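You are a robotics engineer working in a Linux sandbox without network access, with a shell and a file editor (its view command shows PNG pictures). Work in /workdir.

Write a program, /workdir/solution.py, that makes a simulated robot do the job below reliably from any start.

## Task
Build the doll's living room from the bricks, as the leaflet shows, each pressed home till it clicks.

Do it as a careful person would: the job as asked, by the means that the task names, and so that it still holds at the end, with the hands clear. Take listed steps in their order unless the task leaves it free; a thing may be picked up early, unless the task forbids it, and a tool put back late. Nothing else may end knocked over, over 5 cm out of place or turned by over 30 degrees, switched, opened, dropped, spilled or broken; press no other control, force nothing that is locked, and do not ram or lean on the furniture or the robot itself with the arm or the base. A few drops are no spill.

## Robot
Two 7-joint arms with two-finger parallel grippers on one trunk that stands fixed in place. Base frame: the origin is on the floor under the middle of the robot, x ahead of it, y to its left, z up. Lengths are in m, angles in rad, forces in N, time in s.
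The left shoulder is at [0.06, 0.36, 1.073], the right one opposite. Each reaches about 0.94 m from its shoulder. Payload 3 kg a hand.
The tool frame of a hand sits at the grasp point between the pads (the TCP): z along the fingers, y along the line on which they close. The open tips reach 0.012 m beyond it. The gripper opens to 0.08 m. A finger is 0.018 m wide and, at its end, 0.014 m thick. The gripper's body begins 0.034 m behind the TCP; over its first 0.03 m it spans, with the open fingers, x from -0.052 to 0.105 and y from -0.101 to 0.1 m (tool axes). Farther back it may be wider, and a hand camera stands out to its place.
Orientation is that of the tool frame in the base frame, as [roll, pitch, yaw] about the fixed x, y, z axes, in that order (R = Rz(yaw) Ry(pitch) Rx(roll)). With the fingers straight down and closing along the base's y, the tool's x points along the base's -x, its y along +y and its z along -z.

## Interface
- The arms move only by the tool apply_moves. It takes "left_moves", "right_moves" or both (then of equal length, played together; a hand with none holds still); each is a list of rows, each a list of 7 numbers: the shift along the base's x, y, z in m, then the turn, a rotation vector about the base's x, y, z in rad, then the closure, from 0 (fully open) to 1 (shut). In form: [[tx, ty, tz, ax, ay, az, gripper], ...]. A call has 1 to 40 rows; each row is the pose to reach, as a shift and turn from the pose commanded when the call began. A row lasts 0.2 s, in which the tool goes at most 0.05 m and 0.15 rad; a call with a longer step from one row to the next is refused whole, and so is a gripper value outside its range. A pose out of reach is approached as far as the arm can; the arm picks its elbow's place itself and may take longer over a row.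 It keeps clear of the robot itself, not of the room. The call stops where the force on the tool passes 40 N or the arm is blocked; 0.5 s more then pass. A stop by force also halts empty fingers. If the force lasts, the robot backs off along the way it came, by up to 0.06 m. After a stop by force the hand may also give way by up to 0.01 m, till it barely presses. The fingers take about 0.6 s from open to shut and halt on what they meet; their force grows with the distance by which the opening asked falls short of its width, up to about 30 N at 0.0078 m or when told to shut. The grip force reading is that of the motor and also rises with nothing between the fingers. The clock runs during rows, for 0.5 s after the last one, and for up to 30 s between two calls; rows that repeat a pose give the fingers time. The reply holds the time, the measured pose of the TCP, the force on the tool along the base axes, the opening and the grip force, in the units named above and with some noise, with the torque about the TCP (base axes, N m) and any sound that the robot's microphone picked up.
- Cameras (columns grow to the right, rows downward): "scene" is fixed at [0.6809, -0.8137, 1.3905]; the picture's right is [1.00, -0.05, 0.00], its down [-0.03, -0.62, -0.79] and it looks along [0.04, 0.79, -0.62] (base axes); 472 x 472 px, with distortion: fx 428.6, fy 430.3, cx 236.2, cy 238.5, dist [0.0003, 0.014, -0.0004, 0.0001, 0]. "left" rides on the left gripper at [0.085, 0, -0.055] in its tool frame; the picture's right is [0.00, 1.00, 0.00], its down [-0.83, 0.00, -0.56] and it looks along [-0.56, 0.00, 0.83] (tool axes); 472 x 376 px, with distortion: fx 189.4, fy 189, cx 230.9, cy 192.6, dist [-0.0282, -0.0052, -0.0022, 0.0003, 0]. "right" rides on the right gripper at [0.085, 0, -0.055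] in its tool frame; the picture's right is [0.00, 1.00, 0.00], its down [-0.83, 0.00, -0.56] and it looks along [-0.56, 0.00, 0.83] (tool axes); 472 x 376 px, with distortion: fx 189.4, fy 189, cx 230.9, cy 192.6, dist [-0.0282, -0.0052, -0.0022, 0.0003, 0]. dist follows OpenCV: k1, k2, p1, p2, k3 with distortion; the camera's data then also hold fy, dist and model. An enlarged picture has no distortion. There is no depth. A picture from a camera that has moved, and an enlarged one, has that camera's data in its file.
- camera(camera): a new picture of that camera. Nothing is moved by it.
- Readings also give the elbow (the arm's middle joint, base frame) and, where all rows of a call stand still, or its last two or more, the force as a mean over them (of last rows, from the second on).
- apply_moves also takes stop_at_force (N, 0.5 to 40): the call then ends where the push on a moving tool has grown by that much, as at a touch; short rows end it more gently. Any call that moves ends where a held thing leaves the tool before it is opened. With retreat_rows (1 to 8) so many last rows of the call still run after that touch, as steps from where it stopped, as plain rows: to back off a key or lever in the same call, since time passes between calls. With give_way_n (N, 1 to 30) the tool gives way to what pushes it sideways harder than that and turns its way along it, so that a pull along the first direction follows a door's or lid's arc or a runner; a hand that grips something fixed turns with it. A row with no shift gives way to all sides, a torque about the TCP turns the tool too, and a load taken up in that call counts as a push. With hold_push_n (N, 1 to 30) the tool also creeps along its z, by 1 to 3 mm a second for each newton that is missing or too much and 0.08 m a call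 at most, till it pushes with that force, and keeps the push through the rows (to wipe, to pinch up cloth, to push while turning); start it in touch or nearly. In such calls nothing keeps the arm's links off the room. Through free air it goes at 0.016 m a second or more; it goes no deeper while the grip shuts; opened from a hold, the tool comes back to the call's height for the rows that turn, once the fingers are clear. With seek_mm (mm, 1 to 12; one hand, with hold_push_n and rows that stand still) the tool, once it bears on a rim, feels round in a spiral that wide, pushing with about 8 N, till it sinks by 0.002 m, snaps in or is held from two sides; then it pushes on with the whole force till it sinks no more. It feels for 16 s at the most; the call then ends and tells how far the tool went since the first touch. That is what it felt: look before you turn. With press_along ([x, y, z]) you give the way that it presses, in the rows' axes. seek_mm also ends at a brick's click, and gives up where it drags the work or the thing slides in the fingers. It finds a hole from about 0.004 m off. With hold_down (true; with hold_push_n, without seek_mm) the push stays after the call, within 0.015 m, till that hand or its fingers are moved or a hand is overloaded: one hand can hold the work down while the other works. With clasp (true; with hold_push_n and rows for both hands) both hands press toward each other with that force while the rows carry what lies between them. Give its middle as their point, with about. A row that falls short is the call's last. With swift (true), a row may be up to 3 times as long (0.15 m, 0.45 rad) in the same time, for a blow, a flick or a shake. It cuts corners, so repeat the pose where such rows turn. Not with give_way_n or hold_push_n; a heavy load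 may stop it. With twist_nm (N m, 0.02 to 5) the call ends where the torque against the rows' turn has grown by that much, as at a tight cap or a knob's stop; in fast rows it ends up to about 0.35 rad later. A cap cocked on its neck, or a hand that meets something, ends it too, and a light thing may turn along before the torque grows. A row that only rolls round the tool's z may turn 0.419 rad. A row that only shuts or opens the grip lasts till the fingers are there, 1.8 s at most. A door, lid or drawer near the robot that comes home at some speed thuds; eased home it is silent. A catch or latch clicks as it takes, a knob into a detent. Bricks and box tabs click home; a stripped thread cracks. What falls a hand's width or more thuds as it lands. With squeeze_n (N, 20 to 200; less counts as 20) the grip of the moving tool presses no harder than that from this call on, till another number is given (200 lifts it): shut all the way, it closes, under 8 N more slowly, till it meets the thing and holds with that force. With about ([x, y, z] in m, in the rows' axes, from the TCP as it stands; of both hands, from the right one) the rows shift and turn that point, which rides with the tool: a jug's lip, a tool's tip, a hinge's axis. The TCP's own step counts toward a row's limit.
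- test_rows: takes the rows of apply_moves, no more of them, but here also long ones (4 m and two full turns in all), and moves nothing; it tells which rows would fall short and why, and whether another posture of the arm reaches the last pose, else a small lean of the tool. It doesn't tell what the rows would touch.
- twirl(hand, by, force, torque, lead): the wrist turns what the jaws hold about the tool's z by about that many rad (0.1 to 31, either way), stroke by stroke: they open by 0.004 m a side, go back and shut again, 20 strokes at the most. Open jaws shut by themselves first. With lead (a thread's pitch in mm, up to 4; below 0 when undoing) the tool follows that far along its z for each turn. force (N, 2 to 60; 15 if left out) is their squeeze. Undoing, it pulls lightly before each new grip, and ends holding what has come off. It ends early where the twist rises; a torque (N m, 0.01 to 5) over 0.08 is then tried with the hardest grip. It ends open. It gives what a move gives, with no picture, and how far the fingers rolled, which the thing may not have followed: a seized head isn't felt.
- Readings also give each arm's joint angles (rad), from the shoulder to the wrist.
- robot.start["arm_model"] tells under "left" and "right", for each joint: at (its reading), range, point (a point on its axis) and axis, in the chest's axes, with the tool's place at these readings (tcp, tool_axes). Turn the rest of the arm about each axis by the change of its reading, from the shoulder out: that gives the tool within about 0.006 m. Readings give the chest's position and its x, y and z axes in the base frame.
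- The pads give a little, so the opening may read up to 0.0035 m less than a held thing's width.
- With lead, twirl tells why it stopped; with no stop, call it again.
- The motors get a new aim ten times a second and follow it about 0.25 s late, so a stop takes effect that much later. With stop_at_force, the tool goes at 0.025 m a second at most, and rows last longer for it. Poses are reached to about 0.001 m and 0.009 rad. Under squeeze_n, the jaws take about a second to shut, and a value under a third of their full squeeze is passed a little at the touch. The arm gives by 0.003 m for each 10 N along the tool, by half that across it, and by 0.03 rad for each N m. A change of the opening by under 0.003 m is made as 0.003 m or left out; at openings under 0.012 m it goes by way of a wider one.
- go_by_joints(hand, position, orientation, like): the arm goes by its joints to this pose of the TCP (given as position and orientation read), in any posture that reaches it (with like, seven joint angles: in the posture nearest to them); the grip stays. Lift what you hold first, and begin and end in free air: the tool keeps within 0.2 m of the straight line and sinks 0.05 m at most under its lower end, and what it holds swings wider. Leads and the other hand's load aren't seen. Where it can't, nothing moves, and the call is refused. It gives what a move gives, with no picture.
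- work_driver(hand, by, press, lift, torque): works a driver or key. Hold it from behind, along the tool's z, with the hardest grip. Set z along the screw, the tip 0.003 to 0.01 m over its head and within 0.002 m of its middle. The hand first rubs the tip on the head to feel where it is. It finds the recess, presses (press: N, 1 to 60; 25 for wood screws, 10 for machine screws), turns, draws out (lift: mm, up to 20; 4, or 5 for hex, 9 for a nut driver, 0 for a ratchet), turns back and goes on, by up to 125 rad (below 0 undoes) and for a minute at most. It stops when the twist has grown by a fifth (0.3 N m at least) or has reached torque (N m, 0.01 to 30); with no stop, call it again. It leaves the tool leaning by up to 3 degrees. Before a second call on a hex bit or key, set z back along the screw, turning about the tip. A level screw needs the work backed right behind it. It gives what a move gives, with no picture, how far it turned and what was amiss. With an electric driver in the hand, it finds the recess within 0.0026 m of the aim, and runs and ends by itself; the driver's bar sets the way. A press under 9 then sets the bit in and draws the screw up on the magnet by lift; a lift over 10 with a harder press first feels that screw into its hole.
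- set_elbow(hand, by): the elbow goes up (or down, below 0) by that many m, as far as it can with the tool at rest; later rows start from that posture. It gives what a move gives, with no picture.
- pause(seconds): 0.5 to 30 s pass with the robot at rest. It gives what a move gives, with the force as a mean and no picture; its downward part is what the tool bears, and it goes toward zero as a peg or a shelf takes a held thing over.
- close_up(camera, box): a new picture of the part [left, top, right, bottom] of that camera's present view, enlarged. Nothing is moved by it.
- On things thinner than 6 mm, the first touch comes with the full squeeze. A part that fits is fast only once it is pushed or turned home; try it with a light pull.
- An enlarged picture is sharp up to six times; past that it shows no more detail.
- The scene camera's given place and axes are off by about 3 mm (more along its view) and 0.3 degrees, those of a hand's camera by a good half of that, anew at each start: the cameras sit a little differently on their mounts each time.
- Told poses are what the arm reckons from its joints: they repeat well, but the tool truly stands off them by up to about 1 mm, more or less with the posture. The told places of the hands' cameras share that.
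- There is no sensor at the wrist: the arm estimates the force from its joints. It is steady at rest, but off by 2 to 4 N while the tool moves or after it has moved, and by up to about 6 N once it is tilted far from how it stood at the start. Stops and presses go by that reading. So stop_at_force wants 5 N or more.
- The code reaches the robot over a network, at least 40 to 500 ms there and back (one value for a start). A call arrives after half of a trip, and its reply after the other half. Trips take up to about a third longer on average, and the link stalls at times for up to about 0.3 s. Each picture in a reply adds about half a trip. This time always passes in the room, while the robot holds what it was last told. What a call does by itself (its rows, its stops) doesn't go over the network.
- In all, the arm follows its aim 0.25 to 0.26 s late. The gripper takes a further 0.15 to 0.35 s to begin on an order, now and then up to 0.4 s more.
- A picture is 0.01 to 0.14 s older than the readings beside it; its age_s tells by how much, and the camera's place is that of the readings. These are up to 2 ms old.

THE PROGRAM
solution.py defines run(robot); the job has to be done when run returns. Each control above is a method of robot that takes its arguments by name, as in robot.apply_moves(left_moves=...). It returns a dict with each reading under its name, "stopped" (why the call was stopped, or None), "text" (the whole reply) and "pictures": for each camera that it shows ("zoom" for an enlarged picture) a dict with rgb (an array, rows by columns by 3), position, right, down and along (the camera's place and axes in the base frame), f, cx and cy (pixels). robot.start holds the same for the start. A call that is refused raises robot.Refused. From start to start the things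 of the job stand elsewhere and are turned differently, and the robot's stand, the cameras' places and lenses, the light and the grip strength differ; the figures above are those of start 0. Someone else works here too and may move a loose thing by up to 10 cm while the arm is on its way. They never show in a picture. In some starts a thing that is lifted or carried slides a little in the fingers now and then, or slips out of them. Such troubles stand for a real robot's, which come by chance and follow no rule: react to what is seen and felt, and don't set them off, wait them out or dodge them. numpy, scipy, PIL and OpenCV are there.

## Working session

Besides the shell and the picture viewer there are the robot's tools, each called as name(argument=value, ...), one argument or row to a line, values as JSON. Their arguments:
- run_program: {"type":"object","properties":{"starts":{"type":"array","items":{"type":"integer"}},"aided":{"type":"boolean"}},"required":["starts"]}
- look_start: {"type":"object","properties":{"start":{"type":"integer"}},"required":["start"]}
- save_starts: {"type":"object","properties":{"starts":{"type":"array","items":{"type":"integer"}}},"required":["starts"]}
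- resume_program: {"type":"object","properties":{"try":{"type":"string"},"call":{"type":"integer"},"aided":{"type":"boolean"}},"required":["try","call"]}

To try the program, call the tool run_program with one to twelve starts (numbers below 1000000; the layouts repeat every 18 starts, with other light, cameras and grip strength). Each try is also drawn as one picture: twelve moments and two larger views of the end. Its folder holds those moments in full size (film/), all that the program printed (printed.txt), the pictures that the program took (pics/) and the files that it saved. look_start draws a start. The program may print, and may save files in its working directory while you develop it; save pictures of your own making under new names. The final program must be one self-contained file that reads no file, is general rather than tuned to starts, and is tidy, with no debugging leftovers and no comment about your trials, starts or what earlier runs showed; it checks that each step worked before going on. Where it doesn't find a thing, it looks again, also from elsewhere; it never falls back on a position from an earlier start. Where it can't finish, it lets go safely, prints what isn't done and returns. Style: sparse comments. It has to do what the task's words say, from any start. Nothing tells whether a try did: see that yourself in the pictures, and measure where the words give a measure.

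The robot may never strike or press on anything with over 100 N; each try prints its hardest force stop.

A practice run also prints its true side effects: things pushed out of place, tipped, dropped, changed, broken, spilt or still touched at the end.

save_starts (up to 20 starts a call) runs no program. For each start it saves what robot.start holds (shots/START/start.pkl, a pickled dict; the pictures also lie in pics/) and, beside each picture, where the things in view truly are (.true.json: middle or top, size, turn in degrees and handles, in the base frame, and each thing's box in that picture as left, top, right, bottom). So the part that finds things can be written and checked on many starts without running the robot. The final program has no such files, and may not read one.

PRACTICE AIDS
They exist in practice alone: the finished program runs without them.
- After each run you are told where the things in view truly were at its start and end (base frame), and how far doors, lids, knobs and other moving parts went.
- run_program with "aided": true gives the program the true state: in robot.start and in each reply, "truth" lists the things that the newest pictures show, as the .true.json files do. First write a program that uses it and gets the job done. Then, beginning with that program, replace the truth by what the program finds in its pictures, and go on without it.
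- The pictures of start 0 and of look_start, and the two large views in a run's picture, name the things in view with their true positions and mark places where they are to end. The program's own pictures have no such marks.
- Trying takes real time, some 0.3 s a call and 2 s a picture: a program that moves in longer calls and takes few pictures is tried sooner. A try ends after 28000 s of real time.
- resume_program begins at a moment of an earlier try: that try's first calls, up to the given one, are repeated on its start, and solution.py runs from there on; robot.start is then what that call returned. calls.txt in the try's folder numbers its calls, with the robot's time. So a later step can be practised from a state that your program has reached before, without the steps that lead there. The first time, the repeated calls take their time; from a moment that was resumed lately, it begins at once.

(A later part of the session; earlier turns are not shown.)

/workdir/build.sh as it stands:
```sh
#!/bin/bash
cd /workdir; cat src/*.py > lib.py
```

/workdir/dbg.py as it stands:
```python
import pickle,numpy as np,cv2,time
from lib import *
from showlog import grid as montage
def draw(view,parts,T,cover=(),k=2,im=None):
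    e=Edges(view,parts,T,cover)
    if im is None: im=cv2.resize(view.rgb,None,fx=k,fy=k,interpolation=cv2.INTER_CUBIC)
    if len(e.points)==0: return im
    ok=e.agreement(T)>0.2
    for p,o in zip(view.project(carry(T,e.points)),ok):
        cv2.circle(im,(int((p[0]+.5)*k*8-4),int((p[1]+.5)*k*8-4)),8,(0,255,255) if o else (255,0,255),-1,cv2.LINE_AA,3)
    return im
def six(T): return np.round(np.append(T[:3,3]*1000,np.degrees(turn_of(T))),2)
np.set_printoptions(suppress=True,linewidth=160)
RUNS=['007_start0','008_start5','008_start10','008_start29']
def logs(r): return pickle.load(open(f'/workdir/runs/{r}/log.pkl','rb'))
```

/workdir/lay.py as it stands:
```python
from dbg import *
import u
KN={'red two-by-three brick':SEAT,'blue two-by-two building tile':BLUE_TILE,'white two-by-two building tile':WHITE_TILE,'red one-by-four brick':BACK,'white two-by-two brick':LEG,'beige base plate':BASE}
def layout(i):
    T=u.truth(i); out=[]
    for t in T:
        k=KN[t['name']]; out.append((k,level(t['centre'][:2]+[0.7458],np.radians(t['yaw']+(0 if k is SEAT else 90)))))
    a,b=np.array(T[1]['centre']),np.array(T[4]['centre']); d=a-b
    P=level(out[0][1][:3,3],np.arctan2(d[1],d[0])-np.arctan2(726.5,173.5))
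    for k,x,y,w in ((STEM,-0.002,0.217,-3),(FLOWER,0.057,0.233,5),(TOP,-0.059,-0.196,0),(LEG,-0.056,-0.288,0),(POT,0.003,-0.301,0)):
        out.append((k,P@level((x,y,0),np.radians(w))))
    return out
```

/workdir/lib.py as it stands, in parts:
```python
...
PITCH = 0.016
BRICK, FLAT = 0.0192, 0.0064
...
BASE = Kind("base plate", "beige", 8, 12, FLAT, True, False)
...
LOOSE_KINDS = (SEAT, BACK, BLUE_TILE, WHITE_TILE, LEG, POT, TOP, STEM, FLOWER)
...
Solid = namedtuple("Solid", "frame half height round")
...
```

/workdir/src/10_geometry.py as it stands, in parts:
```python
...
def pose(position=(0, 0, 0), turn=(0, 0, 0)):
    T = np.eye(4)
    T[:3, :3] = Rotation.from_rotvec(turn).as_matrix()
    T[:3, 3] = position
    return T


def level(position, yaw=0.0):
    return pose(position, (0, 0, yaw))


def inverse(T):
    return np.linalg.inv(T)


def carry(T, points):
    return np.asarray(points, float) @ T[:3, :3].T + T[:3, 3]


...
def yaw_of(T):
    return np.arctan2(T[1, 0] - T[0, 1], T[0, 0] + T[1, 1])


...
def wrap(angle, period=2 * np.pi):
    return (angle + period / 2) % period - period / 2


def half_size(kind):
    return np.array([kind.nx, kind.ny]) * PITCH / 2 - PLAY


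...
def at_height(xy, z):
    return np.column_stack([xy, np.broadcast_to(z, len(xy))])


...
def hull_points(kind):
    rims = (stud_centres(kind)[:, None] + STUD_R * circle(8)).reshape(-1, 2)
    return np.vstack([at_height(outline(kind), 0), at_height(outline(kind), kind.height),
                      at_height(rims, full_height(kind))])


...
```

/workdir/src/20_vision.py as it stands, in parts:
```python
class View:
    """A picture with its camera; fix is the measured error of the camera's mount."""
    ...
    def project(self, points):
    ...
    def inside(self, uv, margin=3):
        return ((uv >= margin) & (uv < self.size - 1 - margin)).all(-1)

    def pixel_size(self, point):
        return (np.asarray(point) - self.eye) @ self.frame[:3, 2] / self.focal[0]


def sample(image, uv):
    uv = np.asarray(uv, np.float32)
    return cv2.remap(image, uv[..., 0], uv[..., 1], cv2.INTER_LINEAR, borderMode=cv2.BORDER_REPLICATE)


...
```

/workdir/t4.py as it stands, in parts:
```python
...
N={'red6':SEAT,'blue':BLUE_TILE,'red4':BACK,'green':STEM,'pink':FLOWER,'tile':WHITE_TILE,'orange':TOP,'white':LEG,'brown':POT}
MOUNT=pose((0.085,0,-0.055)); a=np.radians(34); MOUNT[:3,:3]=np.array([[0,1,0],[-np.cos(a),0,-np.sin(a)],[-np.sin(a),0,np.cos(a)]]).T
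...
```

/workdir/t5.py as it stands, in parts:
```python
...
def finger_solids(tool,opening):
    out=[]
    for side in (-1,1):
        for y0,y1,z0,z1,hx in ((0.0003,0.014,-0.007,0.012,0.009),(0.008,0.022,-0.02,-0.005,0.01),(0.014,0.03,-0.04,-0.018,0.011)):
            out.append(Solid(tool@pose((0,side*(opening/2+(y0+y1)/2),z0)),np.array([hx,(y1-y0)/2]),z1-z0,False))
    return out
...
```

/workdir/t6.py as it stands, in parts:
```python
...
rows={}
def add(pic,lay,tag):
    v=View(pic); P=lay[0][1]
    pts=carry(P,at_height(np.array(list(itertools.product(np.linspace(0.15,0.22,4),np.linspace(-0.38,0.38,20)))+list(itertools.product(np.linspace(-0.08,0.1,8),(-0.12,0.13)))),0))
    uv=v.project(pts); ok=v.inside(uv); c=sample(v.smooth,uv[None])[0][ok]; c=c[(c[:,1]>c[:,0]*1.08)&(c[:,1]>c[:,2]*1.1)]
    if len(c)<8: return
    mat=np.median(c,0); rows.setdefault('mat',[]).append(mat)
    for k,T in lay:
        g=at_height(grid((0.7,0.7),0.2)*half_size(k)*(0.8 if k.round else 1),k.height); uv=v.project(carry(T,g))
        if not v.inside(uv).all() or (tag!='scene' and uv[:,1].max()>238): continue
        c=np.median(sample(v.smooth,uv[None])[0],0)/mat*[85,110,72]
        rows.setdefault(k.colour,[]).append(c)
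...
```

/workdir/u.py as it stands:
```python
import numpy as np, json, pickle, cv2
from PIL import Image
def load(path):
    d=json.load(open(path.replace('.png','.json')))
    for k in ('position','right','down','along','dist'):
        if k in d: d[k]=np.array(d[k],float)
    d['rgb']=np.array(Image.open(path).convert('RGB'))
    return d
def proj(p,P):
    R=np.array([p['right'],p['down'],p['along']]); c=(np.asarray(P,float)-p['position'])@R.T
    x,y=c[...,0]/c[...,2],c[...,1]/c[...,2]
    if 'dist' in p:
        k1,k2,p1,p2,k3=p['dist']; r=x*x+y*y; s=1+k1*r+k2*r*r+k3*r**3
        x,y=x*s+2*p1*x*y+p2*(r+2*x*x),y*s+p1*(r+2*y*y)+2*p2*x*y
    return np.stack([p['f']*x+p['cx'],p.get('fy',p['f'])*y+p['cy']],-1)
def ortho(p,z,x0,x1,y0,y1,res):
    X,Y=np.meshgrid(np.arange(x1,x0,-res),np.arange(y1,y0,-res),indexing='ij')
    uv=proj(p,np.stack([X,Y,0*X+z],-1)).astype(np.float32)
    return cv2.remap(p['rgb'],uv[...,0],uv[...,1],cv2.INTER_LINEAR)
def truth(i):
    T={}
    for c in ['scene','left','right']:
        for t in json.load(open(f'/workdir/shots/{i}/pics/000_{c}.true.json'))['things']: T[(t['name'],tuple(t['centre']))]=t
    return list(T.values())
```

```bash
cd /workdir; sed -i 's/\[85,110,72\]/[91,110,90]/' t6.py; python3 - <<'E'
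s=open('/workdir/t6.py').read()
s=s.replace("    for k,T in lay:","""    tb=carry(P,at_height(np.array([[-0.118,y] for y in np.linspace(-.3,.3,7)]+[[x,y] for x in (-0.05,0.05,0.15) for y in (-.45,.48)]),0)); uv=v.project(tb); uv=uv[v.inside(uv)&(uv[:,1]<238)]
    if len(uv): rows.setdefault('table',[]).append(np.median(sample(v.smooth,uv[None])[0],0)/mat*[91,110,90])
    for q in c[::5]: rows.setdefault('matpx',[]).append(q/mat*[91,110,90])
    for k,T in lay:""")
s+='''
# close-ups: all visible surface colours
from t4 import N
FIX=pickle.load(open('fix.pkl','rb'))
for r in RUNS:
  for l in logs(r):
    if l['tag']!='pre' or (l['name']=='red4' and r=='008_start29'): continue
    v=View(l['pic'],FIX[r,l['hand']]); k=N[l['name']]
    T,s=fit(v,[(k,np.eye(4))],level(l['at'],np.radians(l['yaw']-(0 if k is SEAT else 90))),[.01,.01,.005,.02,.02,.1],(0.006,0.006,0.001),0.15)
    m=np.zeros(v.rgb.shape[:2],np.uint8); cv2.fillConvexPoly(m,cv2.convexHull(v.project(carry(T,hull_points(k))).astype(np.int32)),1)
    c=v.smooth[(m==0)]; c=c[(c[:,1]>c[:,0]*1.06)&(c[:,1]>c[:,2]*1.1)]; mat=np.median(c,0)
    f=lambda c: (lambda hsv:' H%s S%s V%s'%(np.round(np.percentile((hsv[:,0]+60)%360-60,[5,50,95])),np.round(np.percentile(hsv[:,1],[5,50,95]),2),np.round(np.percentile(hsv[:,2]*255/110,[5,50,95]),2)))(cv2.cvtColor((c/mat*[91,110,90]/255).astype(np.float32)[None],cv2.COLOR_RGB2HSV)[0])
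    ring=(cv2.dilate(m,np.ones((81,81)))>0)&(cv2.dilate(m,np.ones((9,9)))==0)
    if k in (STEM,FLOWER,POT,LEG): print(r[4:],l['name'],f(v.smooth[cv2.erode(m,np.ones((9,9)))>0]),'| ring',f(v.smooth[ring]))
'''
open('/workdir/t6.py','w').write(s)
E
python3 t6.py
```

```text
mat [ 72.39857483 108.42460632 150.05322266] [0.75864762 0.86601171 0.90899134] [0.69418824 0.74016714 0.85215646]
table   44 H [ 39.  41.  49.  73. 107.] S [0.03 0.04 0.06 0.08 0.13] V [0.89 0.98 1.15 1.26 1.32]
matpx   715 H [100. 112. 117. 122. 137.] S [0.06 0.17 0.18 0.2  0.21] V [0.2  0.88 1.   1.08 1.15]
beige   27 H [37. 39. 41. 42. 43.] S [0.3  0.31 0.33 0.35 0.35] V [1.23 1.24 1.29 1.41 1.42]
red     230 H [-4.  1.  2.  3.  6.] S [0.32 0.7  0.79 0.83 0.85] V [0.66 0.79 1.04 1.17 1.24]
blue    60 H [217. 219. 222. 224. 227.] S [0.52 0.57 0.73 0.78 0.78] V [1.01 1.05 1.15 1.3  1.31]
white   97 H [-11.  31. 156. 263. 296.] S [0.   0.   0.01 0.03 0.06] V [0.88 1.2  1.55 1.76 1.91]
green   32 H [134. 134. 136. 138. 138.] S [0.5  0.55 0.61 0.64 0.67] V [0.6  0.62 0.73 0.79 0.83]
pink    24 H [-29. -29. -26. -22. -21.] S [0.33 0.36 0.38 0.42 0.43] V [1.15 1.16 1.34 1.48 1.55]
orange  37 H [34. 35. 39. 41. 41.] S [0.67 0.71 0.92 0.94 0.95] V [1.09 1.15 1.28 1.45 1.5 ]
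brown   28 H [23. 24. 25. 27. 27.] S [0.46 0.47 0.51 0.55 0.56] V [0.33 0.37 0.5  0.58 0.59]
start0 green  H[128. 135. 143.] S[0.52 0.68 0.91] V[0.27 0.81 1.1 ] | ring  H[ 97. 113. 123.] S[0.17 0.19 0.24] V[0.68 0.86 1.07]
start0 pink  H[-38. -27. -22.] S[0.37 0.42 0.54] V[0.83 1.59 2.1 ] | ring  H[103. 110. 117.] S[0.15 0.19 0.23] V[0.8  0.9  1.05]
start0 white  H[ 47.  76. 189.] S[0.02 0.07 0.18] V[0.65 1.37 2.08] | ring  H[ 43. 116. 132.] S[0.17 0.2  0.86] V[0.62 1.01 1.41]
start0 brown  H[19. 24. 37.] S[0.36 0.57 0.82] V[0.18 0.52 0.85] | ring  H[ 82. 108. 120.] S[0.15 0.18 0.23] V[0.65 0.91 1.28]
start5 green  H[124. 132. 141.] S[0.55 0.71 0.92] V[0.19 0.54 0.73] | ring  H[100. 114. 123.] S[0.17 0.21 0.28] V[0.48 0.67 1.33]
start5 pink  H[-39. -27. -21.] S[0.37 0.43 0.58] V[0.5  1.01 1.27] | ring  H[ 98. 111. 119.] S[0.15 0.18 0.23] V[0.48 0.74 1.17]
start5 white  H[ 50.  67. 195.] S[0.02 0.08 0.27] V[0.37 0.88 1.71] | ring  H[ 47. 115. 124.] S[0.17 0.18 0.77] V[0.32 1.13 1.78]
start5 brown  H[13. 26. 36.] S[0.21 0.62 0.9 ] V[0.11 0.31 0.88] | ring  H[ 93. 119. 125.] S[0.16 0.18 0.39] V[0.37 1.18 1.77]
start10 green  H[127. 134. 143.] S[0.54 0.72 0.93] V[0.24 0.77 1.03] | ring  H[ 98. 113. 128.] S[0.17 0.2  0.24] V[0.69 0.87 1.22]
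start10 pink  H[-41. -29. -23.] S[0.39 0.43 0.58] V[0.67 1.42 1.82] | ring  H[104. 113. 121.] S[0.14 0.19 0.22] V[0.7  0.86 1.07]
start10 white  H[ 46.  66. 201.] S[0.02 0.07 0.2 ] V[0.6  1.33 2.04] | ring  H[ 43. 113. 130.] S[0.17 0.19 0.85] V[0.57 1.05 1.39]
start10 brown  H[16. 24. 37.] S[0.27 0.56 0.85] V[0.18 0.52 0.93] | ring  H[ 84. 110. 121.] S[0.15 0.18 0.26] V[0.63 0.99 1.4 ]
start29 green  H[128. 135. 143.] S[0.54 0.7  0.92] V[0.24 0.7  0.89] | ring  H[103. 116. 129.] S[0.16 0.2  0.25] V[0.64 0.85 1.25]
start29 pink  H[-38. -27. -22.] S[0.36 0.41 0.53] V[0.62 1.33 1.66] | ring  H[104. 112. 121.] S[0.15 0.19 0.22] V[0.69 0.9  1.04]
start29 white  H[ 47.  67. 213.] S[0.01 0.06 0.23] V[0.51 1.26 2.05] | ring  H[ 45. 115. 129.] S[0.16 0.18 0.76] V[0.55 1.06 1.56]
start29 brown  H[16. 24. 40.] S[0.27 0.51 0.84] V[0.14 0.5  0.92] | ring  H[ 92. 114. 125.] S[0.15 0.18 0.25] V[0.58 0.98 1.46]
```

```bash
cd /workdir; cat > src/30_colour.py <<'E'
COLOURS = ("unseen", "other", "mat", "grey", "white", "beige", "red", "blue", "brown", "orange", "green", "pink")
CODE = {name: i for i, name in enumerate(COLOURS)}
MAT_RGB = np.array([0.83, 1.0, 0.82], np.float32)
CELL = 0.001

# A loose piece; rest turns its own frame into the way it lies, and T is level, on the mat under its middle.
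Piece = namedtuple("Piece", "kind T rest")
UPRIGHT = np.eye(4)


def mat_colour(view):
    pixels = view.smooth[::2, ::2].reshape(-1, 3) + 1
    red, blue = pixels[:, 0] / pixels[:, 1], pixels[:, 2] / pixels[:, 1]
    green = (red > 0.62) & (red < 0.945) & (blue > 0.55) & (blue < 0.91) & (pixels[:, 1] > 25)
    return np.median(pixels[green], 0) if green.mean() > 0.02 else None


def colour_map(view, balance):
    """The colour of each pixel by name; balance is how this camera shows the mat."""
    hue, sat, val = cv2.split(cv2.cvtColor((view.smooth + 1) / balance * MAT_RGB, cv2.COLOR_RGB2HSV))
    hue = (hue + 70) % 360 - 70
    mat = (hue > 80) & (hue < 150) & (sat > 0.115)
    val /= np.median(val[mat]) if mat.mean() > 0.02 else np.median(val)
    warm = (hue > 11.5) & (hue < 58)
    rules = (
        ("green", (hue > 117) & (hue < 165) & (sat > 0.41)),
        ("mat", mat),
        ("blue", (hue > 195) & (hue < 255) & (sat > 0.25)),
        ("pink", (hue < -13) & (sat > 0.17)),
        ("red", (hue <= 11.5) & (sat > 0.22)),
        ("brown", warm & (hue < 31.5) & (sat > 0.24) & (val < 1.15)),
        ("orange", warm & (sat > 0.56)),
        ("beige", warm & (sat > 0.2)),
        ("grey", (sat < 0.2) & (val > 0.35)),
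    )
    return np.select([hit for _, hit in rules], [CODE[name] for name, _ in rules], CODE["other"]).astype(np.uint8), val


def paint(canvas, corners, value):
    cv2.fillConvexPoly(canvas, cv2.convexHull(np.round(corners * 16).astype(np.int32)), value, shift=4)


def solid_corners(solid):
    return carry(solid.frame, np.array(list(itertools.product((-1, 1), (-1, 1), (0, 1)))) * [*solid.half, solid.height])


def back_to_front(parts, T, eye):
    return sorted(parts, key=lambda p: (round(p[1][2, 3], 3), -np.linalg.norm((T @ p[1])[:2, 3] - eye[:2])))


def seen_colours(view, balance, cover):
    colours, light = colour_map(view, balance)
    for solid in cover:
        paint(colours, view.project(solid_corners(solid)), CODE["unseen"])
    return colours, light


def colour_misfit(view, colours, parts, T):
    """Share of the model's outline that the picture's colours contradict; it tells a fit that is a stud off."""
    expected = np.zeros_like(colours)
    for kind, frame in back_to_front(parts, T, view.eye):
        paint(expected, view.project(carry(T @ frame, hull_points(kind))), CODE[kind.colour])
    rim = np.ones((5, 5), np.uint8)
    within, around = cv2.erode(expected, rim) > 0, cv2.dilate(expected, rim) > 0
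    wrong = (within & (colours == CODE["mat"])) | (~around & (colours == CODE["beige"]))
    wrong = cv2.morphologyEx(wrong.astype(np.uint8), cv2.MORPH_OPEN, rim) > 0
    near = ndimage.distance_transform_edt(~around) < 1.2 * PITCH / view.pixel_size(T[:3, 3])
    return (wrong & near).sum() / max((within & (colours != CODE["unseen"])).sum(), 1)


class Plan:
    """A picture's colours laid onto the plane of the mat, in cells of a millimetre."""

    def __init__(self, view, colours, light, floor, mat=None):
        self.eye, self.floor = view.eye, floor
        ahead = view.frame[:3, :3] @ [*((view.size * [0.5, 0.4] - view.centre) / view.focal), 1]
        middle = self.eye + ahead * (floor - self.eye[2]) / ahead[2]
        span = min(0.4, 0.9 * view.size[0] * view.pixel_size(middle))
        self.origin = middle[:2] - span
        cells = np.moveaxis(np.indices((int(2 * span / CELL),) * 2), 0, -1)
        xy = self.origin + CELL * cells
        uv = view.project(np.concatenate([xy, np.full_like(xy[..., :1], floor)], -1)).astype(np.float32)
        self.colours = cv2.remap(colours, uv[..., 0], uv[..., 1], cv2.INTER_NEAREST)
        self.colours[~view.inside(uv, 1)] = CODE["unseen"]
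        self.light = sample(light, uv)
        self.blind = cv2.dilate((self.colours == CODE["unseen"]).astype(np.uint8), np.ones((3, 3)), borderValue=1) > 0
        self.mark_white(self.mat_outline() if mat is None else mat)

    def cells(self, xy):
        return ((np.asarray(xy) - self.origin) / CELL)[..., ::-1]

    def cast(self, points):
        return self.cells((self.eye + (points - self.eye) * (self.floor - self.eye[2]) / (points[:, 2:] - self.eye[2]))[:, :2])

    def mat_outline(self):
        mask = cv2.morphologyEx((self.colours == CODE["mat"]).astype(np.uint8), cv2.MORPH_OPEN, np.ones((7, 7)))
        contours = cv2.findContours(mask, cv2.RETR_EXTERNAL, cv2.CHAIN_APPROX_SIMPLE)[0]
        if not contours:
            return np.zeros((0, 2))
        return self.origin + CELL * cv2.convexHull(max(contours, key=cv2.contourArea))[:, 0, ::-1]

    def mark_white(self, mat):
        """Grey is a white piece on the mat; off it, only where it is brighter than the table around."""
        on_mat = np.zeros_like(self.colours)
        if len(mat):
            paint(on_mat, self.cells(mat), 1)
        on_mat = cv2.erode(on_mat, np.ones((9, 9))) > 0
        light = np.clip(self.light * 100, 0, 255).astype(np.uint8)
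        bright = light > 1.2 * cv2.medianBlur(light, 81)
        self.colours[(self.colours == CODE["grey"]) & (on_mat | bright)] = CODE["white"]

    def sees(self, xy, margin):
        col, row = np.round(self.cells(xy)).astype(int)
        m = int(margin / CELL)
        return min(row, col) >= m and max(row, col) < len(self.blind) - m and \
            not self.blind[row - m:row + m + 1, col - m:col + m + 1].any()

    def erase(self, parts, T):
        gone = np.zeros_like(self.colours)
        for kind, frame in parts:
            paint(gone, self.cast(carry(T @ frame, hull_points(kind))), 1)
        self.colours[(cv2.dilate(gone, np.ones((7, 7))) > 0) & ~self.blind] = CODE["other"]

    def blobs(self, colour, least):
        mask = (self.colours == CODE[colour]).astype(np.uint8)
        mask = cv2.morphologyEx(cv2.morphologyEx(mask, cv2.MORPH_CLOSE, np.ones((3, 3))), cv2.MORPH_OPEN, np.ones((5, 5)))
        marks, count = ndimage.label(mask)
        for i, box in enumerate(ndimage.find_objects(marks), 1):
            if (marks[box] == i).sum() * CELL ** 2 > least:
                blob = np.zeros(mask.shape, bool)
                blob[box] = ndimage.binary_fill_holes(marks[box] == i)
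                yield blob

    def template(self, parts, T, radius):
        """The parts at T as they would show, in a square that has T's place in its middle."""
        canvas = np.zeros((2 * radius + 1,) * 2, np.uint8)
        casts = [(kind, self.cast(carry(T @ frame, hull_points(kind)))) for kind, frame in back_to_front(parts, T, self.eye)]
        middle = np.round(np.mean([c.mean(0) for _, c in casts[:1]], 0))
        for kind, corners in casts:
            paint(canvas, corners - middle + radius, CODE[kind.colour])
        return canvas, middle

    def match(self, blob, kind, rest):
        """Best level pose of one piece within a blob, the cells of the blob it covers, and its own size in cells."""
        rows, cols = np.nonzero(blob)
        radius = int(np.linalg.norm(half_size(kind)) / CELL) + 30
        corner = np.array([cols.min(), rows.min()])
        patch = np.pad(blob[rows.min():rows.max() + 1, cols.min():cols.max() + 1], radius).astype(np.float32)
        height = carry(rest, hull_points(kind))[:, 2].max() / 2
        ground = np.append(self.origin + CELL * np.array([rows.mean(), cols.mean()]), self.floor)
        place = ground + (self.eye - ground) * [1, 1, 0] * height / (self.eye[2] - self.floor)
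        period = 180 if kind.nx != kind.ny else 1 if kind.round else 90
        best = (-np.inf,)
        for yaw in np.radians(np.arange(0, period if rest is UPRIGHT else 360, 5)):
            canvas, middle = self.template([(kind, rest)], level(place, yaw), radius)
            _, shared, _, at = cv2.minMaxLoc(cv2.matchTemplate(patch, (canvas > 0).astype(np.float32), cv2.TM_CCORR))
            size = (canvas > 0).sum()
            if 2 * shared - size > best[0]:
                shift = CELL * (corner + at - middle)[::-1] * (1 - height / (self.eye[2] - self.floor))
                best = (2 * shared - size, level(place + [*shift, 0], yaw), shared, size)
        return best[1:]

    def pieces(self, kinds=LOOSE_KINDS):
        found = []
        for colour in dict.fromkeys(kind.colour for kind in kinds):
            for blob in self.blobs(colour, 3.5e-4):
                if not (blob & self.blind).any() and blob.sum() * CELL ** 2 < 0.012:
                    found += self.explain(blob, [kind for kind in LOOSE_KINDS if kind.colour == colour])
        return found

    def explain(self, blob, kinds):
        """The pieces that make up one blob; those that touch are taken out of it one by one."""
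        found = []
        while blob.sum() * CELL ** 2 > 3.5e-4 and len(found) < 5:
            tries = [(kind, UPRIGHT, *self.match(blob, kind, UPRIGHT)) for kind in kinds]
            kind, rest, T, shared, size = max(tries, key=lambda t: 2 * t[3] - t[4])
            if shared < 0.6 * size:
                break
            found.append(Piece(kind, T, rest))
            taken = np.zeros(blob.shape, np.uint8)
            paint(taken, self.cast(carry(T @ rest, hull_points(kind))), 1)
            blob = cv2.morphologyEx((blob & (taken == 0)).astype(np.uint8), cv2.MORPH_OPEN, np.ones((7, 7))) > 0
        return found

    def bare_plate(self):
        """Pose of the empty plate, its height taken from how large it shows."""
        for blob in sorted(self.blobs("beige", 0.012), key=np.sum, reverse=True):
            (col, row), (a, b), angle = cv2.minAreaRect(np.argwhere(blob)[:, ::-1].astype(np.float32))
            if (blob & self.blind).any() or blob.sum() < 0.85 * a * b or abs(max(a, b) / min(a, b) - 1.5) > 0.15:
                continue
            scale = np.sqrt(4 * np.prod(half_size(BASE) + 0.001) / (a * b)) / CELL
            top = self.eye + scale * (np.append(self.origin + CELL * np.array([row, col]), self.floor) - self.eye)
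            return level(top - [0, 0, FLAT], wrap(-np.radians(angle + 90 * (a < b)), np.pi))
        return None

    def model(self, parts):
        """Pose of the plate with what is built on it, and the share of it that the colours bear out."""
        coarse = self.colours[::2, ::2]
        beige = ndimage.uniform_filter((coarse == CODE["beige"]).astype(np.float32), 40)
        spot = np.array(np.unravel_index(beige.argmax(), beige.shape))
        place = np.append(self.origin + 2 * CELL * spot, self.floor)
        patch = np.pad(coarse, 120)[spot[0]:spot[0] + 241, spot[1]:spot[1] + 241]
        best = (-np.inf, None)
        for yaw in np.radians(np.arange(-90, 90 if len(parts) == 1 else 270, 2.5)):
            canvas, middle = self.template(parts, level(place, yaw), 150)
            canvas = canvas[::2, ::2]
            total = sum(cv2.matchTemplate((patch == code) - (patch == CODE["mat"]).astype(np.float32),
                                          (canvas == code).astype(np.float32), cv2.TM_CCORR)
                        for code in np.unique(canvas[canvas > 0]))
            _, shared, _, at = cv2.minMaxLoc(total / (canvas > 0).sum())
            if shared > best[0]:
                shift = CELL * (2 * (spot + np.array(at)[::-1] - 45) - middle[::-1])
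                best = (shared, level(place + [*shift, 0], yaw))
        return best[1], best[0]


E
./build.sh; cat > t7.py <<'E'
from lay import *
from t4 import MOUNT,N
from t5 import finger_solids
FIX=pickle.load(open('fix.pkl','rb'))
PAL=np.array([(0,0,0),(60,60,90),(90,130,90),(150,150,150),(255,255,255),(210,190,120),(220,0,0),(0,60,255),(100,50,10),(255,150,0),(0,255,0),(255,120,200)],np.uint8)
def cover(v,o):
    tool=v.told@inverse(MOUNT)
    return finger_solids(tool,o)+[Solid(tool@pose((-0.01,0,-0.064)),np.array([0.04,0.1]),0.03,False)]
ims=[]
for r,i in zip(RUNS,(0,5,10,11)):
    lay=layout(i); bal={}
    for l in logs(r):
        v=View(l['pic'],FIX[r,l['hand']]); t=time.time()
        if l['tag']=='survey': bal[l['hand']]=mat_colour(v)
        if l['tag']=='held': continue
        col,li=seen_colours(v,bal[l['hand']],cover(v,l['opening'])); P=Plan(v,col,li,0.7458)
        if l['tag']=='survey':
            ims.append(PAL[P.colours][::-1,::-1][200:700]); F=P.pieces(); s=''
            for p in F:
                k,T=min(lay,key=lambda q:np.linalg.norm(q[1][:2,3]-p.T[:2,3]))
                s+=' %s%.0f/%.0f'%('' if k==p.kind else 'WRONG',np.linalg.norm(T[:2,3]-p.T[:2,3])*1000,np.degrees(wrap(yaw_of(T)-yaw_of(p.T),np.pi/2)))
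            B=P.bare_plate(); M,sc=P.model([(BASE,np.eye(4))])
            print(r,len(F),s,None if B is None else six(inverse(lay[0][1])@B),six(inverse(lay[0][1])@M),round(sc,2),round(time.time()-t,1))
        elif l['tag']=='plate' and r==RUNS[1]:
            B=P.bare_plate(); print('  ',None if B is None else six(inverse(lay[0][1])@B), np.round(mat_colour(v)/mat_colour(v)[1],2),np.round(bal[l['hand']]/bal[l['hand']][1],2))
        elif l['tag']=='pre':
            F=P.pieces([N[l['name']]]); F=[p for p in F if np.linalg.norm(p.T[:2,3]-l['at'][:2])<0.035]
            if len(F)!=1 or F[0].kind!=N[l['name']]: print('  BAD',r,l['name'],[p.kind.name for p in F])
montage(ims[:8],'v/a.png',4,0.55)
E
python3 t7.py
```

```text
007_start0 12  2/-2 1/2 1/-2 2/4 1/-4 1/-8 2/2 2/0 WRONG67/27 2/3 1/-1 3/7 None [-0.43 -1.26  0.    0.    0.    0.5 ] 0.93 1.1
007_start0 9  2/1 2/0 3/4 1/-3 2/-3 1/1 1/-2 2/22 3/2 [-2.35 -3.03  1.25  0.    0.   -0.55] [ 0.3  -0.43  0.    0.    0.    0.5 ] 0.97 1.0
  BAD 007_start0 orange []
008_start5 15  1/-4 2/0 2/2 1/-3 1/-1 1/-5 1/0 2/-2 WRONG72/15 WRONG112/10 WRONG76/20 1/-4 WRONG187/1 0/-3 3/5 None [0.76 0.79 0.   0.   0.   2.5 ] 0.75 1.2
008_start5 8  3/-6 2/-2 2/2 3/0 1/-5 1/-1 1/-3 4/-0 [-0.2   0.88 -3.5   0.    0.    0.  ] [ 1.01 -0.46  0.    0.    0.    0.  ] 0.96 0.8
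   [ 0.69  1.24 -2.11  0.    0.    0.  ] [0.88 1.   0.73] [0.88 1.   0.73]
   None [0.89 1.   0.73] [0.88 1.   0.73]
   None [0.89 1.   0.73] [0.88 1.   0.73]
   None [0.88 1.   0.73] [0.88 1.   0.73]
   [ 0.24  0.83 -1.81  0.    0.    0.  ] [0.87 1.   0.69] [0.88 1.   0.7 ]
   None [0.87 1.   0.7 ] [0.88 1.   0.7 ]
   None [0.88 1.   0.7 ] [0.88 1.   0.7 ]
   None [0.87 1.   0.7 ] [0.88 1.   0.7 ]
  BAD 008_start5 orange []
  BAD 008_start5 white ['white tile']
008_start10 11  2/2 2/1 1/-3 2/-2 2/-5 1/-10 3/1 2/3 2/-9 2/-3 3/5 None [ 0.89 -3.74  0.    0.    0.    0.  ] 0.79 0.9
008_start10 9  3/-5 2/-2 2/2 2/-5 1/-5 1/4 2/-3 5/30 1/0 [-0.77  1.59 -3.12  0.    0.    0.  ] [1.05 0.64 0.   0.   0.   0.  ] 0.97 0.9
  BAD 008_start10 orange []
008_start29 11  1/1 1/2 0/-7 1/3 0/10 1/16 1/-4 1/-1 1/-3 2/-7 3/1 [-0.92 -0.2  -0.45  0.    0.    0.02] [-0.39  0.07  0.    0.    0.   -1.  ] 0.94 0.9
008_start29 12  0/0 1/4 1/-2 3/11 WRONG100/-9 WRONG72/-9 WRONG141/-9 1/-4 2/0 1/3 3/-4 6/1 None [ 1.32  1.16  0.    0.    0.   -1.  ] 0.86 1.1
  BAD 008_start29 orange []
```

View /workdir/v/a.png

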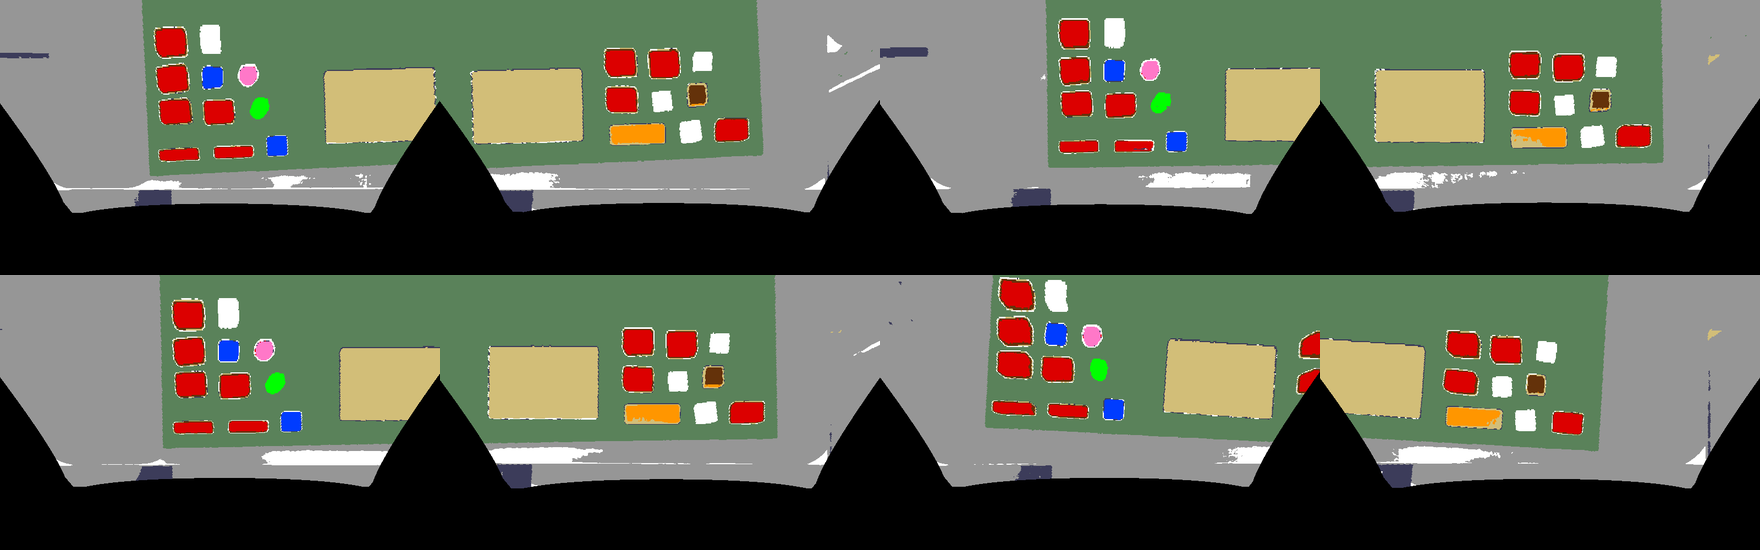

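```bash
cd /workdir && ls -la . src && cat src/10_geometry.py
```

```text
.:
total 128
drwxr-xr-x  8 agent agent  4096 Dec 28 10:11 .
drwxr-xr-x 22 root  root   4096 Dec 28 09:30 ..
-rwxr-xr-x  1 agent agent    47 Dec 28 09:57 build.sh
-rw-r--r--  1 agent agent   766 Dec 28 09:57 dbg.py
-rw-r--r--  1 agent agent  2495 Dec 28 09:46 exp_base.py
-rw-r--r--  1 agent agent  1507 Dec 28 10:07 fix.pkl
-rw-r--r--  1 agent agent   748 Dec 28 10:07 lay.py
-rw-r--r--  1 agent agent 27961 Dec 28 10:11 lib.py
-rw-r--r--  1 agent agent   554 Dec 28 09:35 mont.py
drwxr-xr-x  2 agent agent  4096 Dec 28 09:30 pics
drwxr-xr-x 11 agent agent  4096 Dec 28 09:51 runs
drwxr-xr-x 20 agent agent  4096 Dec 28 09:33 shots
-rw-r--r--  1 agent agent   434 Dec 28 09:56 showlog.py
-rw-r--r--  1 agent agent  4122 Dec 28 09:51 solution.py
drwxr-xr-x  2 agent agent  4096 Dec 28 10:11 src
drwxr-xr-x  3 agent agent  4096 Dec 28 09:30 start0
-rw-r--r--  1 agent agent   427 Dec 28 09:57 t1.py
-rw-r--r--  1 agent agent  1259 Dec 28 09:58 t2.py
-rw-r--r--  1 agent agent  2705 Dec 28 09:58 t3.py
-rw-r--r--  1 agent agent  1689 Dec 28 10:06 t4.py
-rw-r--r--  1 agent agent  1426 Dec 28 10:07 t5.py
-rw-r--r--  1 agent agent  3041 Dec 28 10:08 t6.py
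-rw-r--r--  1 agent agent  1829 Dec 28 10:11 t7.py
-rw-r--r--  1 agent agent  1129 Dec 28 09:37 u.py
drwxr-xr-x  2 agent agent  4096 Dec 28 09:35 v

src:
total 40
drwxr-xr-x 2 agent agent  4096 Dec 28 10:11 .
drwxr-xr-x 8 agent agent  4096 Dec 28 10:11 ..
-rw-r--r-- 1 agent agent  4850 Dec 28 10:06 10_geometry.py
-rw-r--r-- 1 agent agent 11559 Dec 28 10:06 20_vision.py
-rw-r--r-- 1 agent agent 11552 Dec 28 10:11 30_colour.py
"""Builds the doll's living room from loose bricks on the studded base plate."""
import itertools
from collections import namedtuple

import cv2
import numpy as np
from scipy import ndimage
from scipy.optimize import least_squares
from scipy.spatial.transform import Rotation

PITCH = 0.016
BRICK, FLAT = 0.0192, 0.0064
STUD_H, STUD_R, HOLE_R = 0.0042, 0.0046, 0.00283
PLAY = 0.00022

Kind = namedtuple("Kind", "name colour nx ny height studs round")
BASE = Kind("base plate", "beige", 8, 12, FLAT, True, False)
SEAT = Kind("red 2x3 brick", "red", 3, 2, BRICK, True, False)
BACK = Kind("red 1x4 brick", "red", 1, 4, BRICK, True, False)
BLUE_TILE = Kind("blue tile", "blue", 2, 2, FLAT, False, False)
WHITE_TILE = Kind("white tile", "white", 2, 2, FLAT, False, False)
LEG = Kind("white 2x2 brick", "white", 2, 2, BRICK, True, False)
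POT = Kind("brown 2x2 brick", "brown", 2, 2, BRICK, True, False)
TOP = Kind("orange 2x6 plate", "orange", 2, 6, FLAT, True, False)
STEM = Kind("green round brick", "green", 2, 2, BRICK, True, True)
FLOWER = Kind("pink round plate", "pink", 2, 2, FLAT, True, True)
LOOSE_KINDS = (SEAT, BACK, BLUE_TILE, WHITE_TILE, LEG, POT, TOP, STEM, FLOWER)

# The leaflet: step, piece, its first row (from the front), its first column (from the left), bricks under it.
LEAFLET = (
    (2, SEAT, 5, 4, 0), (2, SEAT, 5, 6, 0),
    (3, SEAT, 5, 8, 0), (3, SEAT, 5, 2, 0),
    (4, SEAT, 5, 0, 0), (4, SEAT, 5, 10, 0),
    (5, WHITE_TILE, 5, 4, 1), (5, WHITE_TILE, 5, 6, 1), (5, BLUE_TILE, 5, 8, 1), (5, BLUE_TILE, 5, 2, 1),
    (6, BACK, 7, 6, 1), (6, BACK, 7, 2, 1),
    (7, SEAT, 5, 0, 1), (7, SEAT, 5, 10, 1),
    (8, POT, 0, 10, 0), (8, LEG, 1, 6, 0), (8, LEG, 1, 2, 0),
    (9, TOP, 1, 2, 1), (9, STEM, 0, 10, 1),
    (10, FLOWER, 0, 10, 2),
)


def pose(position=(0, 0, 0), turn=(0, 0, 0)):
    T = np.eye(4)
    T[:3, :3] = Rotation.from_rotvec(turn).as_matrix()
    T[:3, 3] = position
    return T


def level(position, yaw=0.0):
    return pose(position, (0, 0, yaw))


def inverse(T):
    return np.linalg.inv(T)


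def carry(T, points):
    return np.asarray(points, float) @ T[:3, :3].T + T[:3, 3]


def shifted(T, by):
    return pose(by) @ T


def turn_of(T):
    return Rotation.from_matrix(T[:3, :3]).as_rotvec()


def yaw_of(T):
    return np.arctan2(T[1, 0] - T[0, 1], T[0, 0] + T[1, 1])


def tilt_of(T):
    return np.arccos(np.clip(T[2, 2], -1, 1))


def wrap(angle, period=2 * np.pi):
    return (angle + period / 2) % period - period / 2


def half_size(kind):
    return np.array([kind.nx, kind.ny]) * PITCH / 2 - PLAY


def full_height(kind):
    return kind.height + STUD_H * kind.studs


def stud_centres(kind):
    if not kind.studs:
        return np.zeros((0, 2))
    grid = itertools.product(np.arange(kind.nx) - (kind.nx - 1) / 2, np.arange(kind.ny) - (kind.ny - 1) / 2)
    return PITCH * np.array(list(grid))


def circle(n):
    a = (np.arange(n) + 0.5) * 2 * np.pi / n
    return np.stack([np.cos(a), np.sin(a)], 1)


def at_height(xy, z):
    return np.column_stack([xy, np.broadcast_to(z, len(xy))])


def outline(kind):
    if kind.round:
        return circle(24) * half_size(kind)
    return half_size(kind) * [[1, 1], [-1, 1], [-1, -1], [1, -1]]


def hull_points(kind):
    rims = (stud_centres(kind)[:, None] + STUD_R * circle(8)).reshape(-1, 2)
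    return np.vstack([at_height(outline(kind), 0), at_height(outline(kind), kind.height),
                      at_height(rims, full_height(kind))])


# A solid is an upright box, or a cylinder of radius half[0], standing on the origin of its frame.
Solid = namedtuple("Solid", "frame half height round")


def solids_of(kind, T, studs=True):
    found = [Solid(T, half_size(kind), kind.height, kind.round)]
    for x, y in stud_centres(kind) if studs else ():
        frame = T.copy()
        frame[:3, 3] = carry(T, (x, y, kind.height))
        found.append(Solid(frame, np.array([STUD_R, STUD_R]), STUD_H, True))
    return found


def hidden(points, eye, solids, shrink=0.0002):
    """Which points lie inside or behind one of the solids."""
    out = np.zeros(len(points), bool)
    for solid in solids:
        R, origin = solid.frame[:3, :3], solid.frame[:3, 3]
        e = (eye - origin) @ R
        d = (points - eye) @ R
        d[np.abs(d) < 1e-9] = 1e-9
        high = np.append(solid.half - shrink, solid.height - shrink)
        low = np.append(-high[:2], -shrink)
        t0, t1 = (low - e) / d, (high - e) / d
        enter, leave = np.minimum(t0, t1).max(1), np.maximum(t0, t1).min(1)
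        if solid.round:
            a, b = (d[:, :2] ** 2).sum(1), d[:, :2] @ e[:2]
            root = np.sqrt(np.maximum(b * b - a * (e[:2] @ e[:2] - high[0] ** 2), 0))
            enter, leave = np.maximum(enter, (-b - root) / a), np.minimum(leave, (-b + root) / a)
        out |= (enter < leave) & (enter < 1) & (leave > 0)
    return out
```

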